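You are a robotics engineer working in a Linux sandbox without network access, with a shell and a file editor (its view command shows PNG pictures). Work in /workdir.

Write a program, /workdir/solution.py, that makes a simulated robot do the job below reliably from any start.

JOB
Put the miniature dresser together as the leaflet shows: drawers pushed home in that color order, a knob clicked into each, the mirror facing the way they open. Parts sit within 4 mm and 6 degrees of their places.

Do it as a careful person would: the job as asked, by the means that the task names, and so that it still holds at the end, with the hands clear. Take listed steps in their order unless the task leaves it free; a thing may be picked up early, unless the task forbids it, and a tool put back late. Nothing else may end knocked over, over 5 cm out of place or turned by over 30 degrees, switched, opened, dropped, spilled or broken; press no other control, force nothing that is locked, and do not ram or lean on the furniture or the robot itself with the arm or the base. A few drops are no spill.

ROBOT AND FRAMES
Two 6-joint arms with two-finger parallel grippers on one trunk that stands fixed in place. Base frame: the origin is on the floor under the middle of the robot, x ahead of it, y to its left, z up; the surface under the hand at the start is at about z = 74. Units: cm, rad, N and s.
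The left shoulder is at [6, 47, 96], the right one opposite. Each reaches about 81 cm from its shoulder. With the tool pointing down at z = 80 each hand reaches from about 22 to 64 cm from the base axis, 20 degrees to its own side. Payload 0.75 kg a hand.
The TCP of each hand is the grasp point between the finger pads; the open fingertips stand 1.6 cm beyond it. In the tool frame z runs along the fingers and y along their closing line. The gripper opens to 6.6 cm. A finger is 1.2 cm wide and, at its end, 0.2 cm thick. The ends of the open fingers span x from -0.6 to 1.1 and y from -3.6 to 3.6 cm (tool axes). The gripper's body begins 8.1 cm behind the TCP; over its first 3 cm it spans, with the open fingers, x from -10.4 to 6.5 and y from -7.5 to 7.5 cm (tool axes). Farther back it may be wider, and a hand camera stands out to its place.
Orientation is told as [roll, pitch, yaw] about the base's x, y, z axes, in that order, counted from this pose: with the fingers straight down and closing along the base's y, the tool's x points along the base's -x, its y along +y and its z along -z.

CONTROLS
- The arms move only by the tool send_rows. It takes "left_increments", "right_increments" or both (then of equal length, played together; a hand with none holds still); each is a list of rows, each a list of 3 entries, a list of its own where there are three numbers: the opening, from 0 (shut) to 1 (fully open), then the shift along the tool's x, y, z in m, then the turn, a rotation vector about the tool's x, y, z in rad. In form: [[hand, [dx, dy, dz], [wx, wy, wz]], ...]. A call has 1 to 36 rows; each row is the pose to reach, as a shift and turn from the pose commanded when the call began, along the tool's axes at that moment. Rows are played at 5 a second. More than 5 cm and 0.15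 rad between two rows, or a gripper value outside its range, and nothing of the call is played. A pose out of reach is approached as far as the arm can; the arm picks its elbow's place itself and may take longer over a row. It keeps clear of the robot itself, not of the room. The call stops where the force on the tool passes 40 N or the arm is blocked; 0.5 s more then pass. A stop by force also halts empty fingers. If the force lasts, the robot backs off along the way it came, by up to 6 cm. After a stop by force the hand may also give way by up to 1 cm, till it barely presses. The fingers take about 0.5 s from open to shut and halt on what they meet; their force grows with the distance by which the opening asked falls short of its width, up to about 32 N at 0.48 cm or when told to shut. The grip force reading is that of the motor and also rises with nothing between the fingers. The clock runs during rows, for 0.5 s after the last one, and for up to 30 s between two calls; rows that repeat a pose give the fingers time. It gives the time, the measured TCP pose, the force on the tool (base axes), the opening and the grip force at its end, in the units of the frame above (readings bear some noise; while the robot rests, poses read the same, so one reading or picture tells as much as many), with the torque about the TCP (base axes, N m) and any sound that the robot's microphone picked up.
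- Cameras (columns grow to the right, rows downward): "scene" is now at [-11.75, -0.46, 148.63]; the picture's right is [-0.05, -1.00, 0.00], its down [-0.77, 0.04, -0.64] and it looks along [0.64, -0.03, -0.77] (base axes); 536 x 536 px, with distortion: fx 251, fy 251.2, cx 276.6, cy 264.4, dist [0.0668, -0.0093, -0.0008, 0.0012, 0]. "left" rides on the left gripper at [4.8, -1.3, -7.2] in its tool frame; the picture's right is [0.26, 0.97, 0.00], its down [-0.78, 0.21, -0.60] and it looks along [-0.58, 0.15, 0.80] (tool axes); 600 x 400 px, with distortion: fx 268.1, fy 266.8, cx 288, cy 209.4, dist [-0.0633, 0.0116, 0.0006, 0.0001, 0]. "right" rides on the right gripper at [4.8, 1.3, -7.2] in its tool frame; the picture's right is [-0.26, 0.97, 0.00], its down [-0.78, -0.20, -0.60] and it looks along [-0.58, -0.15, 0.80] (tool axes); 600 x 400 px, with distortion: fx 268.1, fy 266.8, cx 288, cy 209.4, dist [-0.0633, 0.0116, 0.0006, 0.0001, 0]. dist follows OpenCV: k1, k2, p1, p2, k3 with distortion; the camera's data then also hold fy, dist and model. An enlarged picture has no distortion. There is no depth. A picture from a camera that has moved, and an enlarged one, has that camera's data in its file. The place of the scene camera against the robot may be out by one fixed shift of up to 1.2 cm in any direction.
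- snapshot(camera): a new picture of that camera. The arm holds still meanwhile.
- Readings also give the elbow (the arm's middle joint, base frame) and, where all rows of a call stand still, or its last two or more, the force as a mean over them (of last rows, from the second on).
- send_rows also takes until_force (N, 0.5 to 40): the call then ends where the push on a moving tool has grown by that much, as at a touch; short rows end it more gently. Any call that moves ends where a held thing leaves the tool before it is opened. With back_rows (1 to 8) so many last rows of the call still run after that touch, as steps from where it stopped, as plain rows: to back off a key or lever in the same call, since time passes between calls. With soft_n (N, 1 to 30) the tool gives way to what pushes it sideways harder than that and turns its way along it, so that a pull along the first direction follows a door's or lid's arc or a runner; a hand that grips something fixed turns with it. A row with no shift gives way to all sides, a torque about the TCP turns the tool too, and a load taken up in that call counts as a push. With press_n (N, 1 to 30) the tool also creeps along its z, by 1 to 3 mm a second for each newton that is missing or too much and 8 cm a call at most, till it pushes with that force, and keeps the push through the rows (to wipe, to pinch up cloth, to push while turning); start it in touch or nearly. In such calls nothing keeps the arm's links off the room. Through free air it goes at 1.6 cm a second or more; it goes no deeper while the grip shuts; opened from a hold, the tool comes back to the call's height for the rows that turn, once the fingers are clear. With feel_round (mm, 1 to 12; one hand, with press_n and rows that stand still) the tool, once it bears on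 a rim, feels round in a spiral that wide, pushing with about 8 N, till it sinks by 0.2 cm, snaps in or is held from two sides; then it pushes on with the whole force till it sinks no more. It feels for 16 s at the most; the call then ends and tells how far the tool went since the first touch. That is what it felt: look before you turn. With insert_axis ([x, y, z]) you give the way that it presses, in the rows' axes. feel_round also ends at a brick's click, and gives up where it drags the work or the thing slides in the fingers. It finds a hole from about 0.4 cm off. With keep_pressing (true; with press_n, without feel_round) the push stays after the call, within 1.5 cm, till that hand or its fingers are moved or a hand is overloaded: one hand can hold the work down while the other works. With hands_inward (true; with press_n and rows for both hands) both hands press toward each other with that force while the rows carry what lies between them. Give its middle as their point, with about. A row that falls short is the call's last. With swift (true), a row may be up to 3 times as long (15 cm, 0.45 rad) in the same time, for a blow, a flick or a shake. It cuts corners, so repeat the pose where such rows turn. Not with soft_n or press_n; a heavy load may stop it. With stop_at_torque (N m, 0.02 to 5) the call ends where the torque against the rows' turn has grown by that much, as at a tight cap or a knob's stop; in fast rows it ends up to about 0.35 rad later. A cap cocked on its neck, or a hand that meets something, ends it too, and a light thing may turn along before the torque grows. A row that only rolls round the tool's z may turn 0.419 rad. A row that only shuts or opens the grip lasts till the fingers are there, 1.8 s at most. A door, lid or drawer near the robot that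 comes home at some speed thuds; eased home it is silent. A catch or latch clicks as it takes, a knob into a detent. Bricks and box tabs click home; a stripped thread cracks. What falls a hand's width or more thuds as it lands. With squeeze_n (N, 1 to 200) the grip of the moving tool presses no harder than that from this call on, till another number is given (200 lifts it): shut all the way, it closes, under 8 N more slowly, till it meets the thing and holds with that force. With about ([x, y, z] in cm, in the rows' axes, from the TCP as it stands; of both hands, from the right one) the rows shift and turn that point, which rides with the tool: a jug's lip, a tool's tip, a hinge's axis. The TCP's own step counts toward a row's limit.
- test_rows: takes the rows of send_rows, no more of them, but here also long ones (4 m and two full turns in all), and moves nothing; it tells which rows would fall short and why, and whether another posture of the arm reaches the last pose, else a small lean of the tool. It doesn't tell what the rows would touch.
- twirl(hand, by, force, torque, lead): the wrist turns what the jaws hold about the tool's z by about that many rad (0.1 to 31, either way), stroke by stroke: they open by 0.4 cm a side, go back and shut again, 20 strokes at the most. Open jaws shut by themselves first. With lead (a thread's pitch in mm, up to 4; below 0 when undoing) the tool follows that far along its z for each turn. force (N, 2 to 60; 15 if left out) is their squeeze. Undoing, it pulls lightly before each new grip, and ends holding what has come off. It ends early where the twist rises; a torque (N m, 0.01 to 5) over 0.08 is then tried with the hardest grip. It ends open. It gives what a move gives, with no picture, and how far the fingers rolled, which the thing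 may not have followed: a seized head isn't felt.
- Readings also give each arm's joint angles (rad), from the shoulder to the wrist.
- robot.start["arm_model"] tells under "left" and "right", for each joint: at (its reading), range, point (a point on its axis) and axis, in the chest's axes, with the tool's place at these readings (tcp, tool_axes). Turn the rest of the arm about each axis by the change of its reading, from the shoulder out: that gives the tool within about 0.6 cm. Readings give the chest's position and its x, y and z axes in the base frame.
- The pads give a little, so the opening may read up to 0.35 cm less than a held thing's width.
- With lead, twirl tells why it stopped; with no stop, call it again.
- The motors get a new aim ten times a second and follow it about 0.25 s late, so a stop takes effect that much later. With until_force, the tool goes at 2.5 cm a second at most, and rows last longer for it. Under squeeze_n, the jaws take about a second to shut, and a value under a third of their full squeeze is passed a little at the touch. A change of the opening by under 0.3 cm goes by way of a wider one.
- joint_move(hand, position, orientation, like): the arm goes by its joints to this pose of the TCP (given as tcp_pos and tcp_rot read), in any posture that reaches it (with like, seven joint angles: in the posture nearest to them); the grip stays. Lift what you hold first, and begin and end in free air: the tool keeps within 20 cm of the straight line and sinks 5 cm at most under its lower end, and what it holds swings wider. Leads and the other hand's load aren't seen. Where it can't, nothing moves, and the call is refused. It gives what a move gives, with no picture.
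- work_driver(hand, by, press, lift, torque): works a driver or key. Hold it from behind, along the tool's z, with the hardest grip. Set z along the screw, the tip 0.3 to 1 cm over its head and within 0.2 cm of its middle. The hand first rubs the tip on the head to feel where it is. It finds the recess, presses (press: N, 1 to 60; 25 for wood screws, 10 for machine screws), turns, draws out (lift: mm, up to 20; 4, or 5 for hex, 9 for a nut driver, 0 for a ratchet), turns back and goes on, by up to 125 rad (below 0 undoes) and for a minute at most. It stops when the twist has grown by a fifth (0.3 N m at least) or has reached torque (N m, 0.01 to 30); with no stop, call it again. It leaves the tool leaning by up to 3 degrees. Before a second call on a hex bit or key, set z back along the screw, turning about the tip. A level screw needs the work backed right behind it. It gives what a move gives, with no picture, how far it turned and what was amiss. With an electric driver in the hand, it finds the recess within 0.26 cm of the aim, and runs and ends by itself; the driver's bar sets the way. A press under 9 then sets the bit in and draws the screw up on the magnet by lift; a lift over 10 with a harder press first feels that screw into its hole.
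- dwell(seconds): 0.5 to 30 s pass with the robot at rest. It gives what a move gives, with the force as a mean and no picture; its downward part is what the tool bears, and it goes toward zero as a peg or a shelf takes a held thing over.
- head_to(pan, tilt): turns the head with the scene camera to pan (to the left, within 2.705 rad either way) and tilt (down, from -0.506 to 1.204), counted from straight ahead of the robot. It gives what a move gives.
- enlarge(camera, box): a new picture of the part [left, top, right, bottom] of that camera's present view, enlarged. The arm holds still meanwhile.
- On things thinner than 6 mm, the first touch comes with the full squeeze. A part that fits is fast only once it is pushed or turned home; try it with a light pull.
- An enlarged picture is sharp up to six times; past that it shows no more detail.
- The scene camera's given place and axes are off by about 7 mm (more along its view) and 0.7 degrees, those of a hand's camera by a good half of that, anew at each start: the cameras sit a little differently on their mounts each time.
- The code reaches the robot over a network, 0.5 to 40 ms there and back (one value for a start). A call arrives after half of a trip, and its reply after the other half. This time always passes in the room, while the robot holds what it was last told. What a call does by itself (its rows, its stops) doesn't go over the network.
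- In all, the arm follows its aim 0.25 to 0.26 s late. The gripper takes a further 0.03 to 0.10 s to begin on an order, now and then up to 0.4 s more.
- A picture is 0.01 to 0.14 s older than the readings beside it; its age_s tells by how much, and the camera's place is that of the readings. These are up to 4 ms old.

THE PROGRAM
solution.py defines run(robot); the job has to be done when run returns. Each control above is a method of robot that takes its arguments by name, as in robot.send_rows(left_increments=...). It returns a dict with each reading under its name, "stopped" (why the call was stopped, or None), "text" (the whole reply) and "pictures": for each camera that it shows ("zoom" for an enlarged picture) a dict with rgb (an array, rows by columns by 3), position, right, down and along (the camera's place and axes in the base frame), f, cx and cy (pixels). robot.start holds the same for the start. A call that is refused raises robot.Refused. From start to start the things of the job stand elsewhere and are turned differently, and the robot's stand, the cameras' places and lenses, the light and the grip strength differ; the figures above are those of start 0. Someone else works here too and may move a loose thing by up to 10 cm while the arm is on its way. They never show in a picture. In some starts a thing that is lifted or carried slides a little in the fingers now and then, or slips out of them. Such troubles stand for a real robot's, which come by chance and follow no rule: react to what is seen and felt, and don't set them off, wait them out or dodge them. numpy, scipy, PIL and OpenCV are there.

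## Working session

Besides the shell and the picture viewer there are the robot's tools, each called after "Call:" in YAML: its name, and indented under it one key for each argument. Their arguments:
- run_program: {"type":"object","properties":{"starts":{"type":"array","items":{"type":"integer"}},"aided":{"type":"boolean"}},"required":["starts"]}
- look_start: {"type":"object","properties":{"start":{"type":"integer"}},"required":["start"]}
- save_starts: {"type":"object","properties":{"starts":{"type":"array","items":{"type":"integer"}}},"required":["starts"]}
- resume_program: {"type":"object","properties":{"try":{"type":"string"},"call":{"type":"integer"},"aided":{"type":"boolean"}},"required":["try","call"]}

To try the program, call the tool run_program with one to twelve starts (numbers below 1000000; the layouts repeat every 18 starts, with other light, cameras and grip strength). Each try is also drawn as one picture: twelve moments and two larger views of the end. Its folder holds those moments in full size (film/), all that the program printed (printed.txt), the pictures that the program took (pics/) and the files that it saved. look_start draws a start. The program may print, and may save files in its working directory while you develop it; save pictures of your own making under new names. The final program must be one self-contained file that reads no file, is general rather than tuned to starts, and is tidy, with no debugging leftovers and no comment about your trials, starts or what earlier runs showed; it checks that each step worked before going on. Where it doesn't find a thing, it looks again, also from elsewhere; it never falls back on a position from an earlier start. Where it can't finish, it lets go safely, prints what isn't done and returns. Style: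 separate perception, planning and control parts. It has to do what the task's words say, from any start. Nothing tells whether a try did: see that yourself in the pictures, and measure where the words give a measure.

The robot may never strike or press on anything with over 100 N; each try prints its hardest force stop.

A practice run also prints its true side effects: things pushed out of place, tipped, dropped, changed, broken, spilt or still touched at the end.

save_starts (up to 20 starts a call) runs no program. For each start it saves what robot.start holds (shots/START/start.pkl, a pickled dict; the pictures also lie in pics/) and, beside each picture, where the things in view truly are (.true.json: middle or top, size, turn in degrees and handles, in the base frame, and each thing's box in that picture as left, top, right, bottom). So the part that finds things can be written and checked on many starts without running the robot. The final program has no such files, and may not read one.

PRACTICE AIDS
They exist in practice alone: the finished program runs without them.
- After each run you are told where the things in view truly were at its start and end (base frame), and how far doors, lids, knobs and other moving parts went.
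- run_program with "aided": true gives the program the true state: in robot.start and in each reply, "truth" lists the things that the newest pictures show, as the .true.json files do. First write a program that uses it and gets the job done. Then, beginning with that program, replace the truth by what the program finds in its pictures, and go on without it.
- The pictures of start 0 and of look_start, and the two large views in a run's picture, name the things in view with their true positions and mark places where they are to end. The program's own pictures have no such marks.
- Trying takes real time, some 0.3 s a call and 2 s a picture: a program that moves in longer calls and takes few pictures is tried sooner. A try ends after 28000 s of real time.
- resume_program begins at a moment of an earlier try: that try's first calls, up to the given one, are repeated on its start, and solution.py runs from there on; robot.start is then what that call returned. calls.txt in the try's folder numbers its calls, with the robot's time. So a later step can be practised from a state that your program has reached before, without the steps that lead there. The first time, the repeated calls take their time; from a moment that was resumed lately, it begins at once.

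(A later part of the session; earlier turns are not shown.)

```bash
cd /workdir && cat src/f*.py
```

```text
# ======================================================================================
# Control: the arms and the cameras
# ======================================================================================

class Setback(Exception):
    """A step did not go as planned; the scene has to be looked at anew."""


class NoPlan(Setback):
    """There is no way to move a part as things stand."""


class Calibration(Kinematics):
    """Where the hand truly is for given joint readings, learnt from its camera by a Kalman filter.

    The state holds the joints' offsets, a shift of the shoulder, an offset at the fingertips and a
    local error, which fades as the arm moves on.
    """

    JOINTS, BASE, TIP, LOCAL = slice(0, 6), slice(6, 9), slice(9, 15), slice(15, 21)
    SPREAD = np.r_[0.02, 0.02, 0.02, 0.045, 0.045, 0.045, 1.0, 1.0, 0.4, [0.12] * 3, [0.008] * 3, [0.14] * 3, [0.006] * 3]

    def __init__(self, side, chest):
        super().__init__(side, chest)
        self.state, self.doubt = np.zeros(21), np.diag(self.SPREAD ** 2)

    def corrections(self):
        tip, local = self.state[self.TIP], self.state[self.LOCAL]
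        return pose(turn(tip[3:]), tip[:3]), turn(local[3:]), local[:3] + self.state[self.BASE]

    def links(self, q):
        elbow, wrist, tool, axes = super().links(q + self.state[self.JOINTS])
        tip, rotation, step = self.corrections()
        tool = tool @ tip
        tool[..., :3, :3], tool[..., :3, 3] = rotation @ tool[..., :3, :3], tool[..., :3, 3] + step
        return elbow + step, wrist + step, tool, axes

    def solve(self, tool):
        tip, rotation, step = self.corrections()
        tool = np.array(tool, float)
        tool[..., :3, :3], tool[..., :3, 3] = rotation.T @ tool[..., :3, :3], tool[..., :3, 3] - step
        q = super().solve(tool @ inverse(tip))[0] - self.state[self.JOINTS]
        return q, ((q > JOINT_LOW) & (q < JOINT_HIGH)).all(-1)

    def slopes(self, q):
        return np.hstack([self.jacobian(q), np.eye(6, 3), np.kron(np.eye(2), self.tool(q)[:3, :3]), np.eye(6)])

    def covariance(self, q, slack=0.0):
        slopes = self.slopes(q)
        return slopes @ self.doubt @ slopes.T + np.diag((slack * self.SPREAD[self.LOCAL]) ** 2)

    def drift(self, travel):
        """The joints have moved by so much (rad)."""
        kept = np.ones(21)
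        kept[self.LOCAL] = math.exp(-travel / 0.8)
        self.state, self.doubt = self.state * kept, self.doubt * np.outer(kept, kept) + np.diag(self.SPREAD ** 2 * (1 - kept ** 2))

    def loosen(self, factor):
        """Something, such as a load, may have bent the arm by this many times the local error."""
        self.doubt[self.LOCAL, self.LOCAL] += np.diag((factor * self.SPREAD[self.LOCAL]) ** 2)

    def observe(self, q, tool, covariance):
        """Take over a fit that began from this filter's own pose and covariance."""
        expected = self.covariance(q)
        gain = self.doubt @ self.slopes(q).T @ np.linalg.inv(expected)
        self.state = self.state + gain @ difference(tool, self.tool(q))
        self.state[self.LOCAL] += difference(tool, self.tool(q))
        self.doubt = self.doubt - gain @ (expected - covariance) @ gain.T


class Servos:
    """How far each joint stays behind its aim, from weight and friction; refined after every free move."""

    # Per joint (mrad): friction, friction per N m, sag per N m, offset.
    PRIOR = np.array([(4.5, 0, 0, 0), (6, 1.5, -2.7, 0), (5, 1.0, -2.7, 0), (5, 0, -9, 0), (3.5, 0, -6, 0), (6, 0, 0, 0)], float)
    SPREAD = np.array([(1.5, 0, 0, 1), (2, 0.6, 0.6, 2), (2, 0.6, 0.6, 2), (2, 2, 3, 1), (1.5, 1, 2, 1), (2, 0, 0, 1)], float)

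    def __init__(self, motors):
        self.motors, self.load = motors, 0.0
        self.values, self.doubts = self.PRIOR.copy(), np.array([np.diag(spread ** 2) for spread in self.SPREAD])

    def features(self, q, ways):
        elbow, wrist, tool, axes = self.motors.links(q)
        shoulder = self.motors.shoulder
        pivots, torques = np.array([shoulder, shoulder, elbow, wrist, wrist, wrist]), np.zeros(6)
        for mass, centre, joints in ((0.8, 0.2 * shoulder + 0.8 * elbow, 2), (0.7, (elbow + wrist) / 2, 3),
                                     (0.9, wrist + 9 * tool[:3, 2], 5), (self.load, tool[:3, 3], 5)):
            torques[:joints] += (axes * np.cross(centre - pivots, -0.098 * mass * Z)).sum(1)[:joints]
        return np.c_[ways, ways * np.abs(torques), torques, np.ones(6)]

    def lag(self, q, ways):
        return (self.features(q, ways) * self.values).sum(1) / 1000

    def learn(self, q, ways, lags, joints):
        features = self.features(q, ways)
        for j in np.flatnonzero(joints):
            miss, pull = 1000 * lags[j] - features[j] @ self.values[j], self.doubts[j] @ features[j]
            if abs(miss) < 12:
                gain = pull / (features[j] @ pull + 1.5 ** 2)
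                self.values[j] += gain * miss
                self.doubts[j] += np.diag(self.SPREAD[j] ** 2) * 0.003 - np.outer(gain, pull)


class Arm:
    """One arm. It is told true tool poses or joint postures, and keeps frames of its parts up to date."""

    OPEN = 6.6

    def __init__(self, robot, side):
        self.robot, self.side = robot, side
        chest = robot.start["chest position"]
        self.motors, self.model = Kinematics(side, chest), Calibration(side, chest)
        self.servos = Servos(self.motors)
        self.hand = Frame(np.eye(4), None, PALM)
        self.fingers = {way: Frame(np.eye(4), self.hand, shape) for way, shape in FINGERS.items()}
        self.limbs = [Frame(np.eye(4), None, LIMB) for _ in range(2)]
        self.q, self.snaps = self.motors.from_reading(robot.start[side + "_joint angles"]), 0
        self.read(robot.start)
        self.mount = inverse(self.motors.tool(self.q)) @ camera_pose(robot.start["pictures"][side])
        self.camera = Frame(self.mount, self.hand, LENS)
        self.bodies = [self.hand, self.camera, *self.fingers.values(), *self.limbs]
        self.aim, self.ways, self.opening = self.q.copy(), np.zeros(6), self.OPEN
        self.palette = self.held = self.grip = self.pinched = self.origin = self.refuge = None

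    @property
    def tool(self):
        return self.hand.world

    def read(self, reply):
        """Take the posture from the tool pose as read, which is finer than the joint angles as read."""
        self.reply, self.width = reply, reply[self.side + "_gripper_width"]
        self.snaps += any(word in str(reply.get("heard")) for word in ("snap", "click"))
        rotation = Rotation.from_euler("xyz", reply[self.side + "_tcp_rot"]).as_matrix() @ TOOL_DOWN
        q, coarse = self.motors.solve(pose(rotation, reply[self.side + "_tcp_pos"]))[0], self.motors.from_reading(reply[self.side + "_joint angles"])
        q = q if np.abs(q - coarse).max() < 0.02 else coarse
        self.model.drift(norm((q - self.q) * (1, 1, 1, 0.6, 0.6, 0.6)))
        self.q = q
        self.place_frames()

    def place_frames(self):
        elbow, wrist, self.hand.local, _ = self.model.links(self.q)
        for way, finger in self.fingers.items():
            finger.local = shift(y=way * self.width / 2)
        for limb, start, end in zip(self.limbs, (self.model.shoulder, elbow), (elbow, wrist)):
            limb.local = frame(end - start, (0.01, 0.02, 1), start)

    def balls(self):
        centres, radii = arm_balls(self.model, self.q, hand_balls(self.width))
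        chosen = (radii > 0) | (np.arange(len(radii)) % 10 == 4) | (np.arange(len(radii)) % 10 == 9)
        return centres[chosen], np.maximum(radii[chosen], 1.2)

    def synchronise(self):
        """Make the pose that rows count from a known one."""
        tool = self.motors.tool(self.aim)
        orientation = Rotation.from_matrix(tool[:3, :3] @ TOOL_DOWN).as_euler("xyz")
        self.read(self.robot.joint_move(hand=self.side, position=tool[:3, 3].tolist(), orientation=orientation.tolist(),
                                        like=self.motors.to_reading(self.aim).tolist()))

    def rows(self, aims):
        """Rows through these aims, with more put in where two lie too far apart; and the aims of all rows."""
        back, rows, reached = inverse(self.motors.tool(self.aim)), [], [self.aim]
        for aim in aims:
            distance, angle = gap(self.motors.tool(aim), self.motors.tool(reached[-1]))
            reached += list(np.linspace(reached[-1], aim, int(max(distance / 4.6, angle / 0.14)) + 2)[1:])
        for tool in back @ self.motors.tool(np.array(reached[1:])):
            rows.append([min(1.0, self.opening / self.OPEN), (tool[:3, 3] / 100).tolist(), turn_vector(tool).tolist()])
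        return rows, reached[1:]

    def play(self, aims, **options):
        """Send the motors through these aims. Gives the reason if the robot stopped on the way."""
        while len(aims):
            rows, aims = self.rows(aims)
            reply = self.robot.send_rows(**{self.side + "_increments": rows[:36]}, **options)
            self.aim, aims = aims[:36][-1], aims[36:]
            self.read(reply)
            short = any("out of reach" in key for key in reply)
            if reply["stopped"] or short:
                self.aim, self.ways = self.q.copy(), np.zeros(6)
                if short:
                    self.synchronise()
                return reply["stopped"] or "a pose is out of reach"
        return None

    def aims_for(self, postures):
        """Aims that lead the joints through these postures in spite of their lag."""
        aims, last = [], self.q.copy()
        for q in postures:
            moving = np.abs(q - last) > 6e-4
            self.ways, last = np.where(moving, np.sign(q - last), self.ways), np.where(moving, q, last)
            aims.append(q + self.servos.lag(q, self.ways))
        return aims

    def follow(self, postures, free=True, **options):
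        """Move through the postures. In free air a stop is a setback, and the servos' lag is learnt."""
        postures = np.vstack([self.q, postures])
        aims = self.aims_for(postures[1:])
        stopped = self.play(aims + aims[-1:], **options)
        if stopped and free:
            raise Setback(f"the {self.side} arm stopped: {stopped}")
        if free:
            lately = postures[-1] - postures[max(0, len(postures) - 4)]
            self.servos.learn(self.q, self.ways, self.aim - self.q, lately * self.ways > 0.008)
        return stopped

    def through(self, tools, **options):
        postures, reached = self.model.solve(np.array(tools))
        if not reached.all() or np.abs(np.diff(np.vstack([self.q, postures]), axis=0)).max() > 0.8:
            raise Setback(f"the {self.side} arm cannot reach a pose")
        return self.follow(postures, **options)

    def straight(self, tool, step=2.0, **options):
        return self.through(line(self.tool, tool, step, 0.05 * step), **options)

    def set_fingers(self, opening, squeeze=200):
        """Open or shut the fingers and wait till they rest."""
        self.opening = opening
        for _ in range(3):
            before = self.width
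            self.play([self.aim], squeeze_n=squeeze)
            if abs(self.width - before) < 0.1 or abs(self.width - opening) < 0.15:
                break


def camera_pose(picture):
    return pose(Rotation.from_matrix(np.c_[picture["right"], picture["down"], picture["along"]]).as_matrix(), picture["position"])


class Eyes:
    """Takes pictures, and brings the scene and the arms' calibration into line with them."""

    HEAD = (0.0, 0.9)
    FIELD = np.array([(x, y, TABLE) for x in (20, 62) for y in (-46, 46)] + [(56, 0, TABLE + 24), (15, 0, TABLE)], float)

    def __init__(self, robot, scene, arms):
        self.robot, self.scene, self.arms = robot, scene, arms
        self.robot_bodies = [body for arm in arms for body in arm.bodies]
        self.lenses = dict(robot.start["pictures"])
        self.camera = self.palette = None

    def scenery(self):
        return self.scene.known + self.robot_bodies

    def box(self, name, camera, points, margin):
        """The corners of these points' patch in a camera's plain picture."""
        lens, local = self.lenses[name], apply(inverse(camera.world), points)
        plane = local[:, :2] / np.maximum(local[:, 2:], 1)
        radial = np.minimum((plane ** 2).sum(1, keepdims=True), 1.5)
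        pixels = plane * (1 + lens["dist"][0] * radial + lens["dist"][1] * radial ** 2) * lens["f"] + (lens["cx"], lens["cy"])
        return pixels.min(0) - margin, pixels.max(0) + margin

    def enlarged(self, name, low, high, most=6.0):
        size = np.array(self.lenses[name]["rgb"].shape[1::-1])
        half = size / 2 * np.clip(((high - low) / size).max(), 1 / most, 1)
        middle = np.clip((low + high) / 2, half, size - half)
        return self.robot.enlarge(camera=name, box=[int(v) for v in np.rint(np.r_[middle - half, middle + half])])["pictures"]["zoom"]

    def face_bench(self):
        self.robot.head_to(pan=self.HEAD[0], tilt=self.HEAD[1])
        self.robot.dwell(seconds=0.6)
        self.camera = Frame(camera_pose(self.robot.snapshot(camera="scene")["pictures"]["scene"]))

    def panorama(self):
        low, high = self.box("scene", self.camera, self.FIELD, 4)
        side = high[1] - low[1]
        lefts = np.linspace(low[0], high[0] - side, math.ceil((high[0] - low[0]) / (0.96 * side)))
        view = View(stitch([self.enlarged("scene", np.array([left, low[1]]), np.array([left + side, high[1]])) for left in lefts]), self.camera)
        if self.palette is None:
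            spots = np.stack(np.meshgrid(np.arange(25, 50), np.arange(-35, 36), [TABLE]), -1).reshape(-1, 1, 3)
            self.palette = Palette.of_bench(view.sample(view.project(spots)[0])[:, 0])
        view.palette = self.palette
        return view

    def close_up(self, points):
        return View(self.enlarged("scene", *self.box("scene", self.camera, points, 5)), self.camera, self.palette)

    def hand_view(self, arm, points=None):
        if points is None:
            picture = self.robot.snapshot(camera=arm.side)["pictures"][arm.side]
        else:
            picture = self.enlarged(arm.side, *self.box(arm.side, arm.camera, points, 25), most=2.5)
        view = View(picture, arm.camera)
        grid = pixel_grid((8, 8), view.size - 8, 16).reshape(-1, 2)
        bench = (cast(arm.camera.world[:3, 3], view.rays(grid), self.scenery())[2] == BENCH) & (self.scene.room_at(view.on_level(grid, TABLE)) > 1.5)
        palette = Palette.of_bench(view.sample(grid[bench, None])[:, 0]) if bench.sum() > 60 else None
        arm.palette = view.palette = palette or arm.palette
        return view

    def survey(self):
        """Look over the whole bench with the scene camera."""
        scene, view = self.scene, self.panorama()
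        if scene.rack in scene.known:
            scene.check(view, self.robot_bodies)
            scene.search(view, self.robot_bodies, unusual=True)
        elif scene.find_rack(view, self.robot_bodies):
            scene.search(view, self.robot_bodies)
            scene.adjust(view, self.robot_bodies)
            for rider in (scene.mirror, *scene.shelves):
                rider.attach(None)
        scene.map_bench(view, self.robot_bodies)

    def search_by_hand(self, arm, parts):
        if fit := self.look(arm):
            self.scene.search(fit.views[0], self.robot_bodies, parts, unusual=True)

    def find_fingers(self, arm):
        """Measure where the hand's camera sits from how it sees the fingers."""
        view = self.hand_view(arm)
        fingers = list(arm.fingers.values())
        freedom = Freedom(arm.camera, (0.2, 0.2, 0.35), 0.35, arm.camera.world, arm.camera.world[:3, 3])
        fit = Fit([view], fingers, [freedom], fingers).restart(8, (20, 10, 6))
        if fit.match()[0] < 0.5:
            fit.set(0 * fit.values)

    def look(self, arm, freedoms=(), close=None, detail=None):
        """Fit the hand, and other free frames, to the hand's camera and perhaps to the scene camera's close-up.

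        `close` and `detail` are the points that the scene camera and the hand's camera are to enlarge. A poor
        fit is tried again with wider freedoms. If none is borne out, nothing changes and the result is None.
        """
        views = [self.hand_view(arm, detail)] + ([self.close_up(close)] if close is not None else [])
        arm.model.loosen(0.25)
        best = (0.42, None, None, None)
        for slack, spread, turned in [(0, 1, 0)] + [(0, 3, 0), (0, 3, 1.2), (0, 3, -1.2)] * bool(freedoms) + [(4, 2, 0)]:
            hand = Freedom(arm.hand, covariance=arm.model.covariance(arm.q, slack), pivot=arm.tool[:3, 3])
            loose = [freedom.widened(spread, turned * (freedom is freedoms[0])) for freedom in freedoms]
            fit = Fit(views, self.scene.anchors(), [hand, *loose], self.scenery()).solve()
            edges, strokes = fit.match(view=views[0])
            scores = [edges - 0.13] * int(strokes > 10) + [quality(fit, *self.scene.family(freedom.node)) for freedom in freedoms]
            score = min((score for score in scores if score is not None), default=0) - 0.05 * (spread > 1)
            best = max(best, (score, fit, fit.values, slack), key=lambda entry: entry[0])
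            fit.set(0 * fit.values)
            if score > 0.55:
                break
        _, fit, values, slack = best
        if fit is not None:
            fit.set(values)
            root = fit.freedoms[0].root
            arm.model.loosen(slack)
            arm.model.observe(arm.q, arm.tool, root @ fit.covariance[:6, :6] @ root.T)
            arm.place_frames()
        return fit
```

```bash
cd /workdir && cat src/d*.py
```

```text
# ======================================================================================
# Perception: colours, and finding the parts
# ======================================================================================

class Palette:
    """Tells how much a colour looks like a material, with the bench top as the white balance."""

    BENCH_RGB = np.array([170.0, 152.0, 105.0])
    # For each material: (log brightness, log red/green, log green/blue) from dark to bright, and the two spreads.
    TONES = {
        BENCH: ([(4.3, 0.14, 0.42), (4.9, 0.11, 0.35), (5.15, 0.10, 0.33)], (0.025, 0.04)),
        MAHOGANY: ([(2.6, 0.7, 0.4), (3.4, 0.62, 0.59), (4.0, 0.48, 0.44), (4.55, 0.38, 0.3)], (0.06, 0.11)),
        OAK: ([(3.1, 0.4, 0.72), (4.0, 0.34, 0.79), (4.8, 0.22, 0.54), (5.1, 0.19, 0.5)], (0.035, 0.07)),
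        COPPER: ([(2.4, 0.36, 0.1), (2.8, 0.72, 0.32), (3.2, 0.82, 0.64), (3.5, 0.71, 0.84), (3.9, 0.62, 0.77), (4.45, 0.47, 0.53),
                  (5.2, 0.39, 0.44)], (0.05, 0.11)),
        CREAM: ([(3.6, 0.05, 0.16), (4.2, 0.07, 0.26), (5.4, 0.03, 0.21), (5.7, 0.02, 0.16)], (0.025, 0.04)),
        GREEN: ([(3.3, -0.26, 0.46), (4.3, -0.22, 0.42), (5.4, -0.2, 0.27)], (0.035, 0.06)),
        TEAL: ([(2.7, -0.75, 0.1), (3.8, -1.0, 0.14), (5.0, -0.82, 0.05)], (0.14, 0.06)),
        BLUE: ([(2.5, -0.2, -0.3), (3.4, -0.44, -0.39), (4.8, -0.45, -0.36)], (0.06, 0.06)),
        ROBOT: ([(2.3, 0.0, 0.07), (4.3, 0.0, 0.07)], (0.07, 0.1)),
        HOLE: ([(2.2, 0.4, 0.15), (3.9, 0.2, 0.3)], (0.5, 0.5)),
        GLASS: ([(4.3, 0.08, 0.32), (5.2, 0.0, 0.18)], (0.06, 0.1)),
        STEEL: ([(2.7, 0.05, 0.4), (5.3, 0.15, 0.4)], (0.2, 0.3)),
        UNKNOWN: ([(2.0, 0.0, 0.0), (6.0, 0.0, 0.0)], (9.0, 9.0)),
    }
    LEVELS = np.arange(2.0, 6.0, 0.05)

    def __init__(self, bench_rgb):
        self.gain = (self.BENCH_RGB / bench_rgb).astype(np.float32)
        self.table = np.zeros((len(self.TONES), len(self.LEVELS), 5), np.float32)
        for material, (knots, spreads) in self.TONES.items():
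            levels, reds, greens = np.array(knots).T
            grain = 1.5 / np.exp(self.LEVELS)
            beyond = (self.LEVELS - np.clip(self.LEVELS, levels[0], levels[-1])) / 0.15
            self.table[material] = np.c_[np.interp(self.LEVELS, levels, reds), np.interp(self.LEVELS, levels, greens),
                                         np.hypot(spreads[0], grain), np.hypot(spreads[1], grain), beyond ** 2]

    def likeness(self, colours, material, tolerance=1.0):
        logs = np.log(colours * self.gain + 8)
        level = np.clip((logs.mean(-1) - self.LEVELS[0]) / 0.05, 0, len(self.LEVELS) - 1).astype(int)
        red, green, red_spread, green_spread, beyond = np.moveaxis(self.table[material, level], -1, 0)
        miss = ((logs[..., 0] - logs[..., 1] - red) / red_spread) ** 2 + ((logs[..., 1] - logs[..., 2] - green) / green_spread) ** 2
        clipped = colours.max(-1) > 246
        miss = np.where(clipped, miss / 6, miss) + np.where(clipped & (material == CREAM), 0, beyond)
        return np.exp(-0.25 * np.maximum(miss / tolerance ** 2 - 2, 0))

    @classmethod
    def of_bench(cls, colours):
        """The palette for a set of colours of which the bench top makes up the largest part."""
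        logs = np.log(colours + 8) @ np.array([[1, -1, 0], [0, 1, -1], [0.1, 0.1, 0.1]]).T
        logs, colours = (values[(logs[:, 0] > -0.05) & (logs[:, 1] > 0.1)] for values in (logs, colours))
        if len(logs) < 40:
            return None
        near = np.linalg.norm(logs[::len(logs) // 200 + 1, None] - logs, axis=2) < 0.06
        return cls(np.median(colours[near[near.sum(1).argmax()]], 0))


def pixel_grid(low, high, step):
    return np.stack(np.meshgrid(np.arange(low[0], high[0], step), np.arange(low[1], high[1], step)), -1).astype(float)


def stitch(pictures):
    """One wide picture from enlarged pictures of the same camera."""
    f = pictures[0]["f"]
    corners = np.array([(np.array([(0, 0), p["rgb"].shape[1::-1]]) - (p["cx"], p["cy"])) * f / p["f"] for p in pictures])
    low, high = np.ceil([corners[:, 0, 0].min(), corners[:, 0, 1].max()]), np.floor([corners[:, 1, 0].max(), corners[:, 1, 1].min()])
    width, height = (high - low).astype(int)
    nearest = np.abs(np.arange(width)[:, None] + low[0] - corners[:, :, 0].mean(1)).argmin(1)
    rgb = np.zeros((height, width, 3), np.uint8)
    for k, p in enumerate(pictures):
        scale = p["f"] / f
        warp = np.c_[np.eye(2) * scale, (low + 0.5) * scale + (p["cx"] - 0.5, p["cy"] - 0.5)]
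        tile = cv2.warpAffine(np.asarray(p["rgb"]), warp, (width, height), flags=cv2.INTER_CUBIC | cv2.WARP_INVERSE_MAP, borderMode=cv2.BORDER_REPLICATE)
        rgb[:, nearest == k] = tile[:, nearest == k]
    return {"rgb": rgb, "f": f, "cx": -low[0], "cy": -low[1]}


def resting(shape, up, yaw, spot, level=TABLE):
    """The pose of a shape that rests with its own direction `up` upward and its middle over the spot."""
    rotation = turn(Z * yaw) @ frame(up, X if abs(up[0]) < 0.5 else Y)[:3, :3].T
    middle = rotation @ shape.centre
    return pose(rotation, (spot[0] - middle[0], spot[1] - middle[1], level - (shape.hull @ rotation[2]).min()))


def holder_places(holder):
    return [holder.world @ shift(x, y, HOLDER_HEIGHT) for x, y in HOLDER_HOLES]


def sliding(node, shifts, yaw, slack=0.02, lean=0.0):
    """The freedom of a thing that rests on the bench. The standing carcass is set upright; if touched, it may lean."""
    world = node.world
    if node.shape is not CARCASS or world[2, 2] < 0.98:
        return Freedom(node, (shifts, shifts, slack), (5 * slack, 5 * slack, yaw))
    node.put(resting(CARCASS, Z, heading(world[:, 0]), world[:2, 3]))
    return Freedom(node, (shifts, shifts, slack), (5 * slack + lean, 5 * slack + lean / 2, yaw), node.world, apply(node.world, (0, LEG_Y, 0)))


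def coverage(view, body, scenery):
    """How well the colours suit a body's visible faces, and what share of the body is in sight."""
    pixels, depths = view.project(apply(body.world, body.shape.hull))
    if depths.min() < 1:
        pixels = np.array([(0, 0), view.size])
    low, high = pixels.min(0), pixels.max(0)
    grid = pixel_grid(low, high, max(1.0, math.sqrt(np.prod(high - low) / 500))).reshape(-1, 2)
    eye, rays = view.camera.world[:3, 3], view.rays(grid)
    distance, owner, material, _ = cast(eye, rays, [body])
    whole = (owner == 0).sum()
    shown = np.flatnonzero((owner == 0) & view.inside(grid))
    shown = shown[cast(eye, rays[shown], [other for other in scenery if other is not body])[0] > distance[shown] - 0.05]
    if len(shown) < 8:
        return 0.0, 0.0
    colours = view.sample(grid[shown, None])[:, 0]
    return float(np.average(view.palette.likeness(colours, material[shown], 1.4), weights=lit(colours))), len(shown) / whole


def quality(fit, *bodies):
    """From 0 to 1: how well edges and colours bear fitted bodies out, in the views that show enough of them."""
    scores, weights = [], []
    for view, body in itertools.product(fit.views, bodies):
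        (edges, strokes), (colours, shown) = fit.match(body, view), coverage(view, body, fit.scenery)
        if strokes > 2.5 and shown > 0.12:
            scores.append(edges * (0.45 + 0.55 * colours))
            weights.append(strokes * shown)
    return float(np.average(scores, weights=weights)) if scores else None


class Search:
    """Looks in one view for parts whose place is not known, among the things that are."""

    FAIR, SURE = 0.62, 0.72

    def __init__(self, view, scenery):
        self.view, self.scenery = view, scenery

    def seeds(self, shape, count, near=None, reach=None):
        """Pixels with much of a shape's colour that no known thing accounts for, on the bench or near a point."""
        view, stride = self.view, 3
        grid = pixel_grid((0, 0), view.size // stride, 1) * stride + (stride - 1) / 2
        evidence = np.max([view.material_map(stride, paint) for paint in shape.paints], 0)
        evidence = evidence * (1 - view.material_map(stride, BENCH) * (view.small(stride).max(2) < 246))
        spots = view.on_level(grid.reshape(-1, 2), TABLE + min(shape.radius / 2, 7))
        ends = {body.shape: body.world[0, 3] for body in self.scenery}
        allowed = (view.on_level(grid.reshape(-1, 2), TABLE)[:, 0] > ends[WORKTOP]) & (spots[:, 0] < ends.get(SILL, 68) + 2) & (np.abs(spots[:, 1]) < 62)
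        if near is not None:
            allowed &= np.linalg.norm(spots[:, :2] - near[:2], axis=1) < reach + shape.radius
        evidence = evidence * (allowed.reshape(evidence.shape) & (evidence > 0.2))
        ids, eye = np.flatnonzero(evidence), view.camera.world[:3, 3]
        expected = cast(eye, view.rays(grid.reshape(-1, 2)[ids]), self.scenery)[2]
        suits = view.palette.likeness(view.small(stride).reshape(-1, 3)[ids], expected, 1.4)
        evidence.flat[ids] *= np.where(np.isin(expected, (UNKNOWN, BENCH)), 1, 1 - suits)
        if not evidence.any():
            return
        size = shape.radius * view.f / np.median(np.linalg.norm(spots[evidence.ravel() > 0] - eye, axis=1)) / stride
        density = cv2.GaussianBlur(evidence, (0, 0), 0.45 * size)
        if shape.radius < 3:
            density -= cv2.GaussianBlur(evidence, (0, 0), 1.6 * size)
        for _ in range(count):
            row, column = np.unravel_index(density.argmax(), density.shape)
            if density[row, column] < 0.04:
                return
            yield grid[row, column]
            cv2.circle(density, (int(column), int(row)), int(0.9 * size) + 1, 0, -1)

    def levels(self, shape, seed):
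        """The heights that a shape seen at this pixel may rest on."""
        eye = self.view.camera.world[:3, 3]
        rays = self.view.rays(seed + pixel_grid((-1, -1), (2, 2), 1).reshape(-1, 2) * 0.4 * shape.radius * self.view.f / (eye[2] - TABLE))
        distance, owner, material, normal = cast(eye, rays, self.scenery)
        heights = np.round(eye[2] + rays[:, 2] * distance, 1)[(normal[:, 2] > 0.95) & ~np.isin(material, (ROBOT, UNKNOWN, BENCH))]
        return sorted({TABLE, *(height for height in heights if (np.abs(heights - height) < 0.2).sum() > 4)})

    def poses(self, shape, seed, stances):
        """Every resting pose that puts the shape's middle on this pixel, and a knob's places in the holder."""
        for (up, period), level in itertools.product(stances, self.levels(shape, seed)):
            height = apply(resting(shape, up, 0, (0, 0), level), shape.centre)[2]
            spot = self.view.on_level(seed, height)[0]
            for yaw in range(0, max(period, 1), 15 if shape.radius > 3 else 30):
                yield resting(shape, up, math.radians(yaw), spot, level)
        for holder in (body for body in self.scenery if shape is KNOB and body.shape is HOLDER):
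            for place in holder_places(holder):
                if norm(self.view.on_level(seed, place[2, 3] + 1)[0] - place[:3, 3]) < 2.5:
                    yield place

    def plausible(self, part):
        """A factor for a fitted pose: lower where it overlaps another thing, higher in a hole of the holder."""
        others = [body for body in self.scenery if body.shape.pieces[0].material != ROBOT]
        for holder in (body for body in others if part.shape is KNOB and body.shape is HOLDER):
            if part.world[2, 2] > 0.9 and min(norm(place[:3, 3] - part.world[:3, 3]) for place in holder_places(holder)) < 0.3:
                return 1.1
        depth = Obstacles(others).distance(apply(part.world, np.vstack([part.shape.hull, part.shape.centre]))).min()
        return 1.0 if depth > -0.3 else 0.8

    def best(self, part, poses, riders=(), fits=6, extra=()):
        """Sweep the view from each pose, fit the likeliest ones, leave the part at the best and give its quality."""
        view, bodies, trials = self.view, [part, *riders], []
        scenery = self.scenery + bodies
        for candidate in poses:
            part.put(candidate)
            size = part.shape.radius * view.f / norm(part.middle - view.camera.world[:3, 3])
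            outlines = [o for o in (Outline(view, body, scenery, 70) for body in bodies) if len(o.edge) > 3]
            for score, step in sweep(outlines, 0.6 * size + 4, int(np.clip(size / 20, 1, 4)), 2) if outlines else ():
                pixel = view.project(part.middle)[0] + step
                trials.append((score, shift(*(view.on_level(pixel, part.middle[2])[0] - part.middle)) @ candidate, size))
        best = (0.0, part.world)
        for _, candidate, size in sorted(trials, key=lambda trial: -trial[0])[:fits]:
            part.put(candidate)
            reach = int(np.clip(size / 7, 4, 18))
            fit = Fit([view], bodies, [sliding(part, 0.12 * part.shape.radius, 9), *extra], scenery).run((reach, max(4, reach // 2)))
            score = np.mean([quality(fit, body) or 0.0 for body in bodies]) * self.plausible(part)
            best = max(best, (score, part.world), key=lambda entry: entry[0])
            fit.set(0 * fit.values)
        part.put(best[1])
        return best[0]

    def find(self, part, near=None, reach=None, unusual=False, tries=4):
        """Put the part where the view shows it best; the quality of that, or 0 if it is not to be seen."""
        shape, best = part.shape, (0.0, part.world)
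        stances = shape.stances if unusual else shape.stances[:shape.usual]
        for seed in self.seeds(shape, tries, near, reach):
            score = self.best(part, self.poses(shape, seed, stances), fits=5 + len(stances))
            best = max(best, (score, part.world), key=lambda entry: entry[0])
            if score > self.SURE:
                break
        part.put(best[1])
        return best[0]


CLUTTER_HEIGHT = 7.5


class Scene:
    """What is known of the things on the bench. Only the things listed in `known` have a place."""

    CELLS = np.stack(np.meshgrid(np.arange(12.5, 68), np.arange(-59.5, 60), indexing="ij"), -1)

    def __init__(self):
        self.bench, self.sill, self.rack, self.holder, self.carcass, self.top, self.mirror = (
            Frame(shift(16, 0, TABLE), None, shape) for shape in (WORKTOP, SILL, RACK, HOLDER, CARCASS, TOP, MIRROR))
        self.shelves = [Frame(np.eye(4), None, SHELF) for _ in GROOVES]
        self.drawers = [Frame(np.eye(4), None, shape) for shape in DRAWERS]
        self.knobs = [Frame(np.eye(4), None, KNOB) for _ in DRAWERS]
        self.parts = [*self.drawers, self.carcass, self.top, self.holder, *self.shelves, self.mirror, *self.knobs]
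        self.known = [self.bench]
        self.bare, self.cluttered = np.zeros((2, *self.CELLS.shape[:2]), bool)
        self.clutter = []

    def loose(self):
        """The known things that neither a hand nor the carcass holds."""
        return [part for part in self.parts if part in self.known and part.parent is None]

    def solids(self):
        """All that a hand has to keep off."""
        return self.known + self.clutter + [Frame(LEAFLETS_ON_SILL, self.sill, LEAFLETS)] * (self.sill in self.known)

    def family(self, part):
        return [body for body in self.known if body.under(part)]

    def anchors(self):
        return [body for body in self.known if body not in (self.bench, self.sill)]

    def forget(self, part):
        """The part is not where it was thought to be. What was fitted into it is kept with it."""
        part.attach(None)
        self.known = [body for body in self.known if not body.under(part)]

    def remember(self, part):
        self.known += [body for body in self.parts if body.under(part) and body not in self.known]

    def find_rack(self, view, robot):
        """The rack with the shelves and the mirror in it; it also gives a first measure of the camera's place."""
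        upright = spin(Z, -np.pi / 2)
        riders = [self.mirror, *self.shelves]
        for rider, x in zip(riders, RACK_SLOTS):
            rider.parent = self.rack
            rider.local = shift(x, 0, 0.25) @ upright if rider is self.mirror else shift(x, 0, 0.2 + DEPTH / 2) @ upright @ spin(X, -np.pi / 2)
        search = Search(view, self.known + robot)
        for yaws, seed in itertools.product(((0,), range(0, 360, 15)), list(search.seeds(RACK, 5))):
            poses = [resting(RACK, Z, math.radians(yaw), view.on_level(seed, TABLE + 3)[0]) for yaw in yaws]
            if search.best(self.rack, poses, riders, 4, [Freedom(view.camera, 1, 0.7)]) > Search.FAIR:
                self.known += [self.rack, *riders, self.sill]
                self.adjust(view, robot, (14, 7))
                return True
        return False

    def adjust(self, view, robot, reaches=()):
        """Fit the scene camera's place and all resting things together."""
        bodies = self.anchors()
        freedoms = [Freedom(view.camera, 1, 0.7)] + [sliding(body, 1, 2) for body in bodies if body.parent is None]
        Fit([view], bodies, freedoms, self.known + robot).run(reaches).polish()
        self.bench.put(shift(self.rack.middle[0] - EDGE_BEFORE_RACK, 0, TABLE))
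        self.sill.put(shift(self.rack.middle[0] + SILL_BEHIND_RACK, self.rack.middle[1], TABLE))

    def check(self, view, robot):
        """Follow the loose parts that have shifted a little, and forget those that the view shows to be gone."""
        for part in self.loose():
            scenery, bodies = self.known + robot, self.family(part)
            if coverage(view, part, [body for body in scenery if not body.under(part)])[1] < 0.3:
                continue
            fit = Fit([view], bodies, [sliding(part, 0.3, 2, 0.03)], scenery).solve()
            score = quality(fit, *bodies)
            if score is None or score < Search.FAIR - 0.1:
                fit.set(0 * fit.values)
                if score is not None:
                    self.forget(part)

    def search(self, view, robot, parts=None, unusual=False):
        """Look for the missing parts; those in front first, as they hide the others."""
        for needed in (Search.SURE, Search.FAIR):
            hopeless = set()
            for part in parts or self.parts:
                if part not in self.known and part.parent is None and part.shape not in hopeless:
                    before = part.world
                    if Search(view, self.known + robot).find(part, unusual=unusual) > needed:
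                        self.remember(part)
                    else:
                        part.put(before)
                        hopeless.add(part.shape)

    def map_bench(self, view, robot):
        """Note where the bench is bare or bears a part that can be taken away, and where other things lie on it."""
        points, grid = np.insert(self.CELLS, 2, TABLE, -1), self.bare.shape
        pixels, eye = view.project(points)[0], view.camera.world[:3, 3]
        open_bench = (cast(eye, unit(points - eye).reshape(-1, 3), self.known + robot)[2] == BENCH).reshape(grid)
        shown = cv2.erode((open_bench & view.inside(pixels)).astype(np.uint8), np.ones((3, 3))).astype(bool)
        colours = view.sample(pixels)
        wooden = view.palette.likeness(colours, BENCH, 2.5) > 0.4
        logs, bright = np.log(colours + 8), (colours * view.palette.gain / Palette.BENCH_RGB).mean(-1) > 0.55
        counted = (shown & wooden & bright).astype(np.float32)[..., None]
        miss = logs - cv2.blur(logs * counted, (15, 15)) / (cv2.blur(counted, (15, 15))[..., None] + 1e-6)
        plain = wooden & (np.abs(miss[..., 0] - miss[..., 2]) < 0.13) & (np.abs(miss.mean(-1)) < 0.2)
        covered = Obstacles([part for part in self.loose() if part is not self.holder]).distance(points + 0.5 * Z) < 2.5
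        self.bare |= (shown & wooden) | covered
        front, right = ((self.bare.mean(axis) > 0.3).argmax() + 3 for axis in (1, 0))
        on_bench = (self.CELLS >= self.CELLS[front, right]).all(-1) & (points[..., 0] < self.sill.world[0, 3] - 2)
        self.cluttered = np.where(shown, ~plain & on_bench, self.cluttered) & ~covered
        self.clutter = []
        patches = cv2.morphologyEx(self.cluttered.astype(np.uint8), cv2.MORPH_CLOSE, np.ones((3, 3), np.uint8))
        for column, row, columns, rows, area in cv2.connectedComponentsWithStats(patches)[2][1:]:
            if area > max(5, rows * columns / 5) and min(rows, columns) > 2:
                patch = block((0, rows), (0, columns), (0, min(CLUTTER_HEIGHT, max(rows, columns))), UNKNOWN)
                self.clutter.append(Frame(shift(*self.CELLS[row, column] - 0.5, TABLE), None, Shape("clutter", [patch])))

    def room_at(self, points):
        """How far these points are, in plan, from anything that is not known to be bare bench."""
        room = cv2.distanceTransform(np.pad(self.bare & (Obstacles(self.clutter).distance(np.insert(self.CELLS, 2, TABLE, -1)) > 0), 1).astype(np.uint8), cv2.DIST_L2, 5) - 0.5
        cells = np.clip(np.rint(points[..., :2] - self.CELLS[0, 0]).astype(int) + 1, 0, np.array(room.shape) - 1)
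        return room[cells[..., 0], cells[..., 1]]
```

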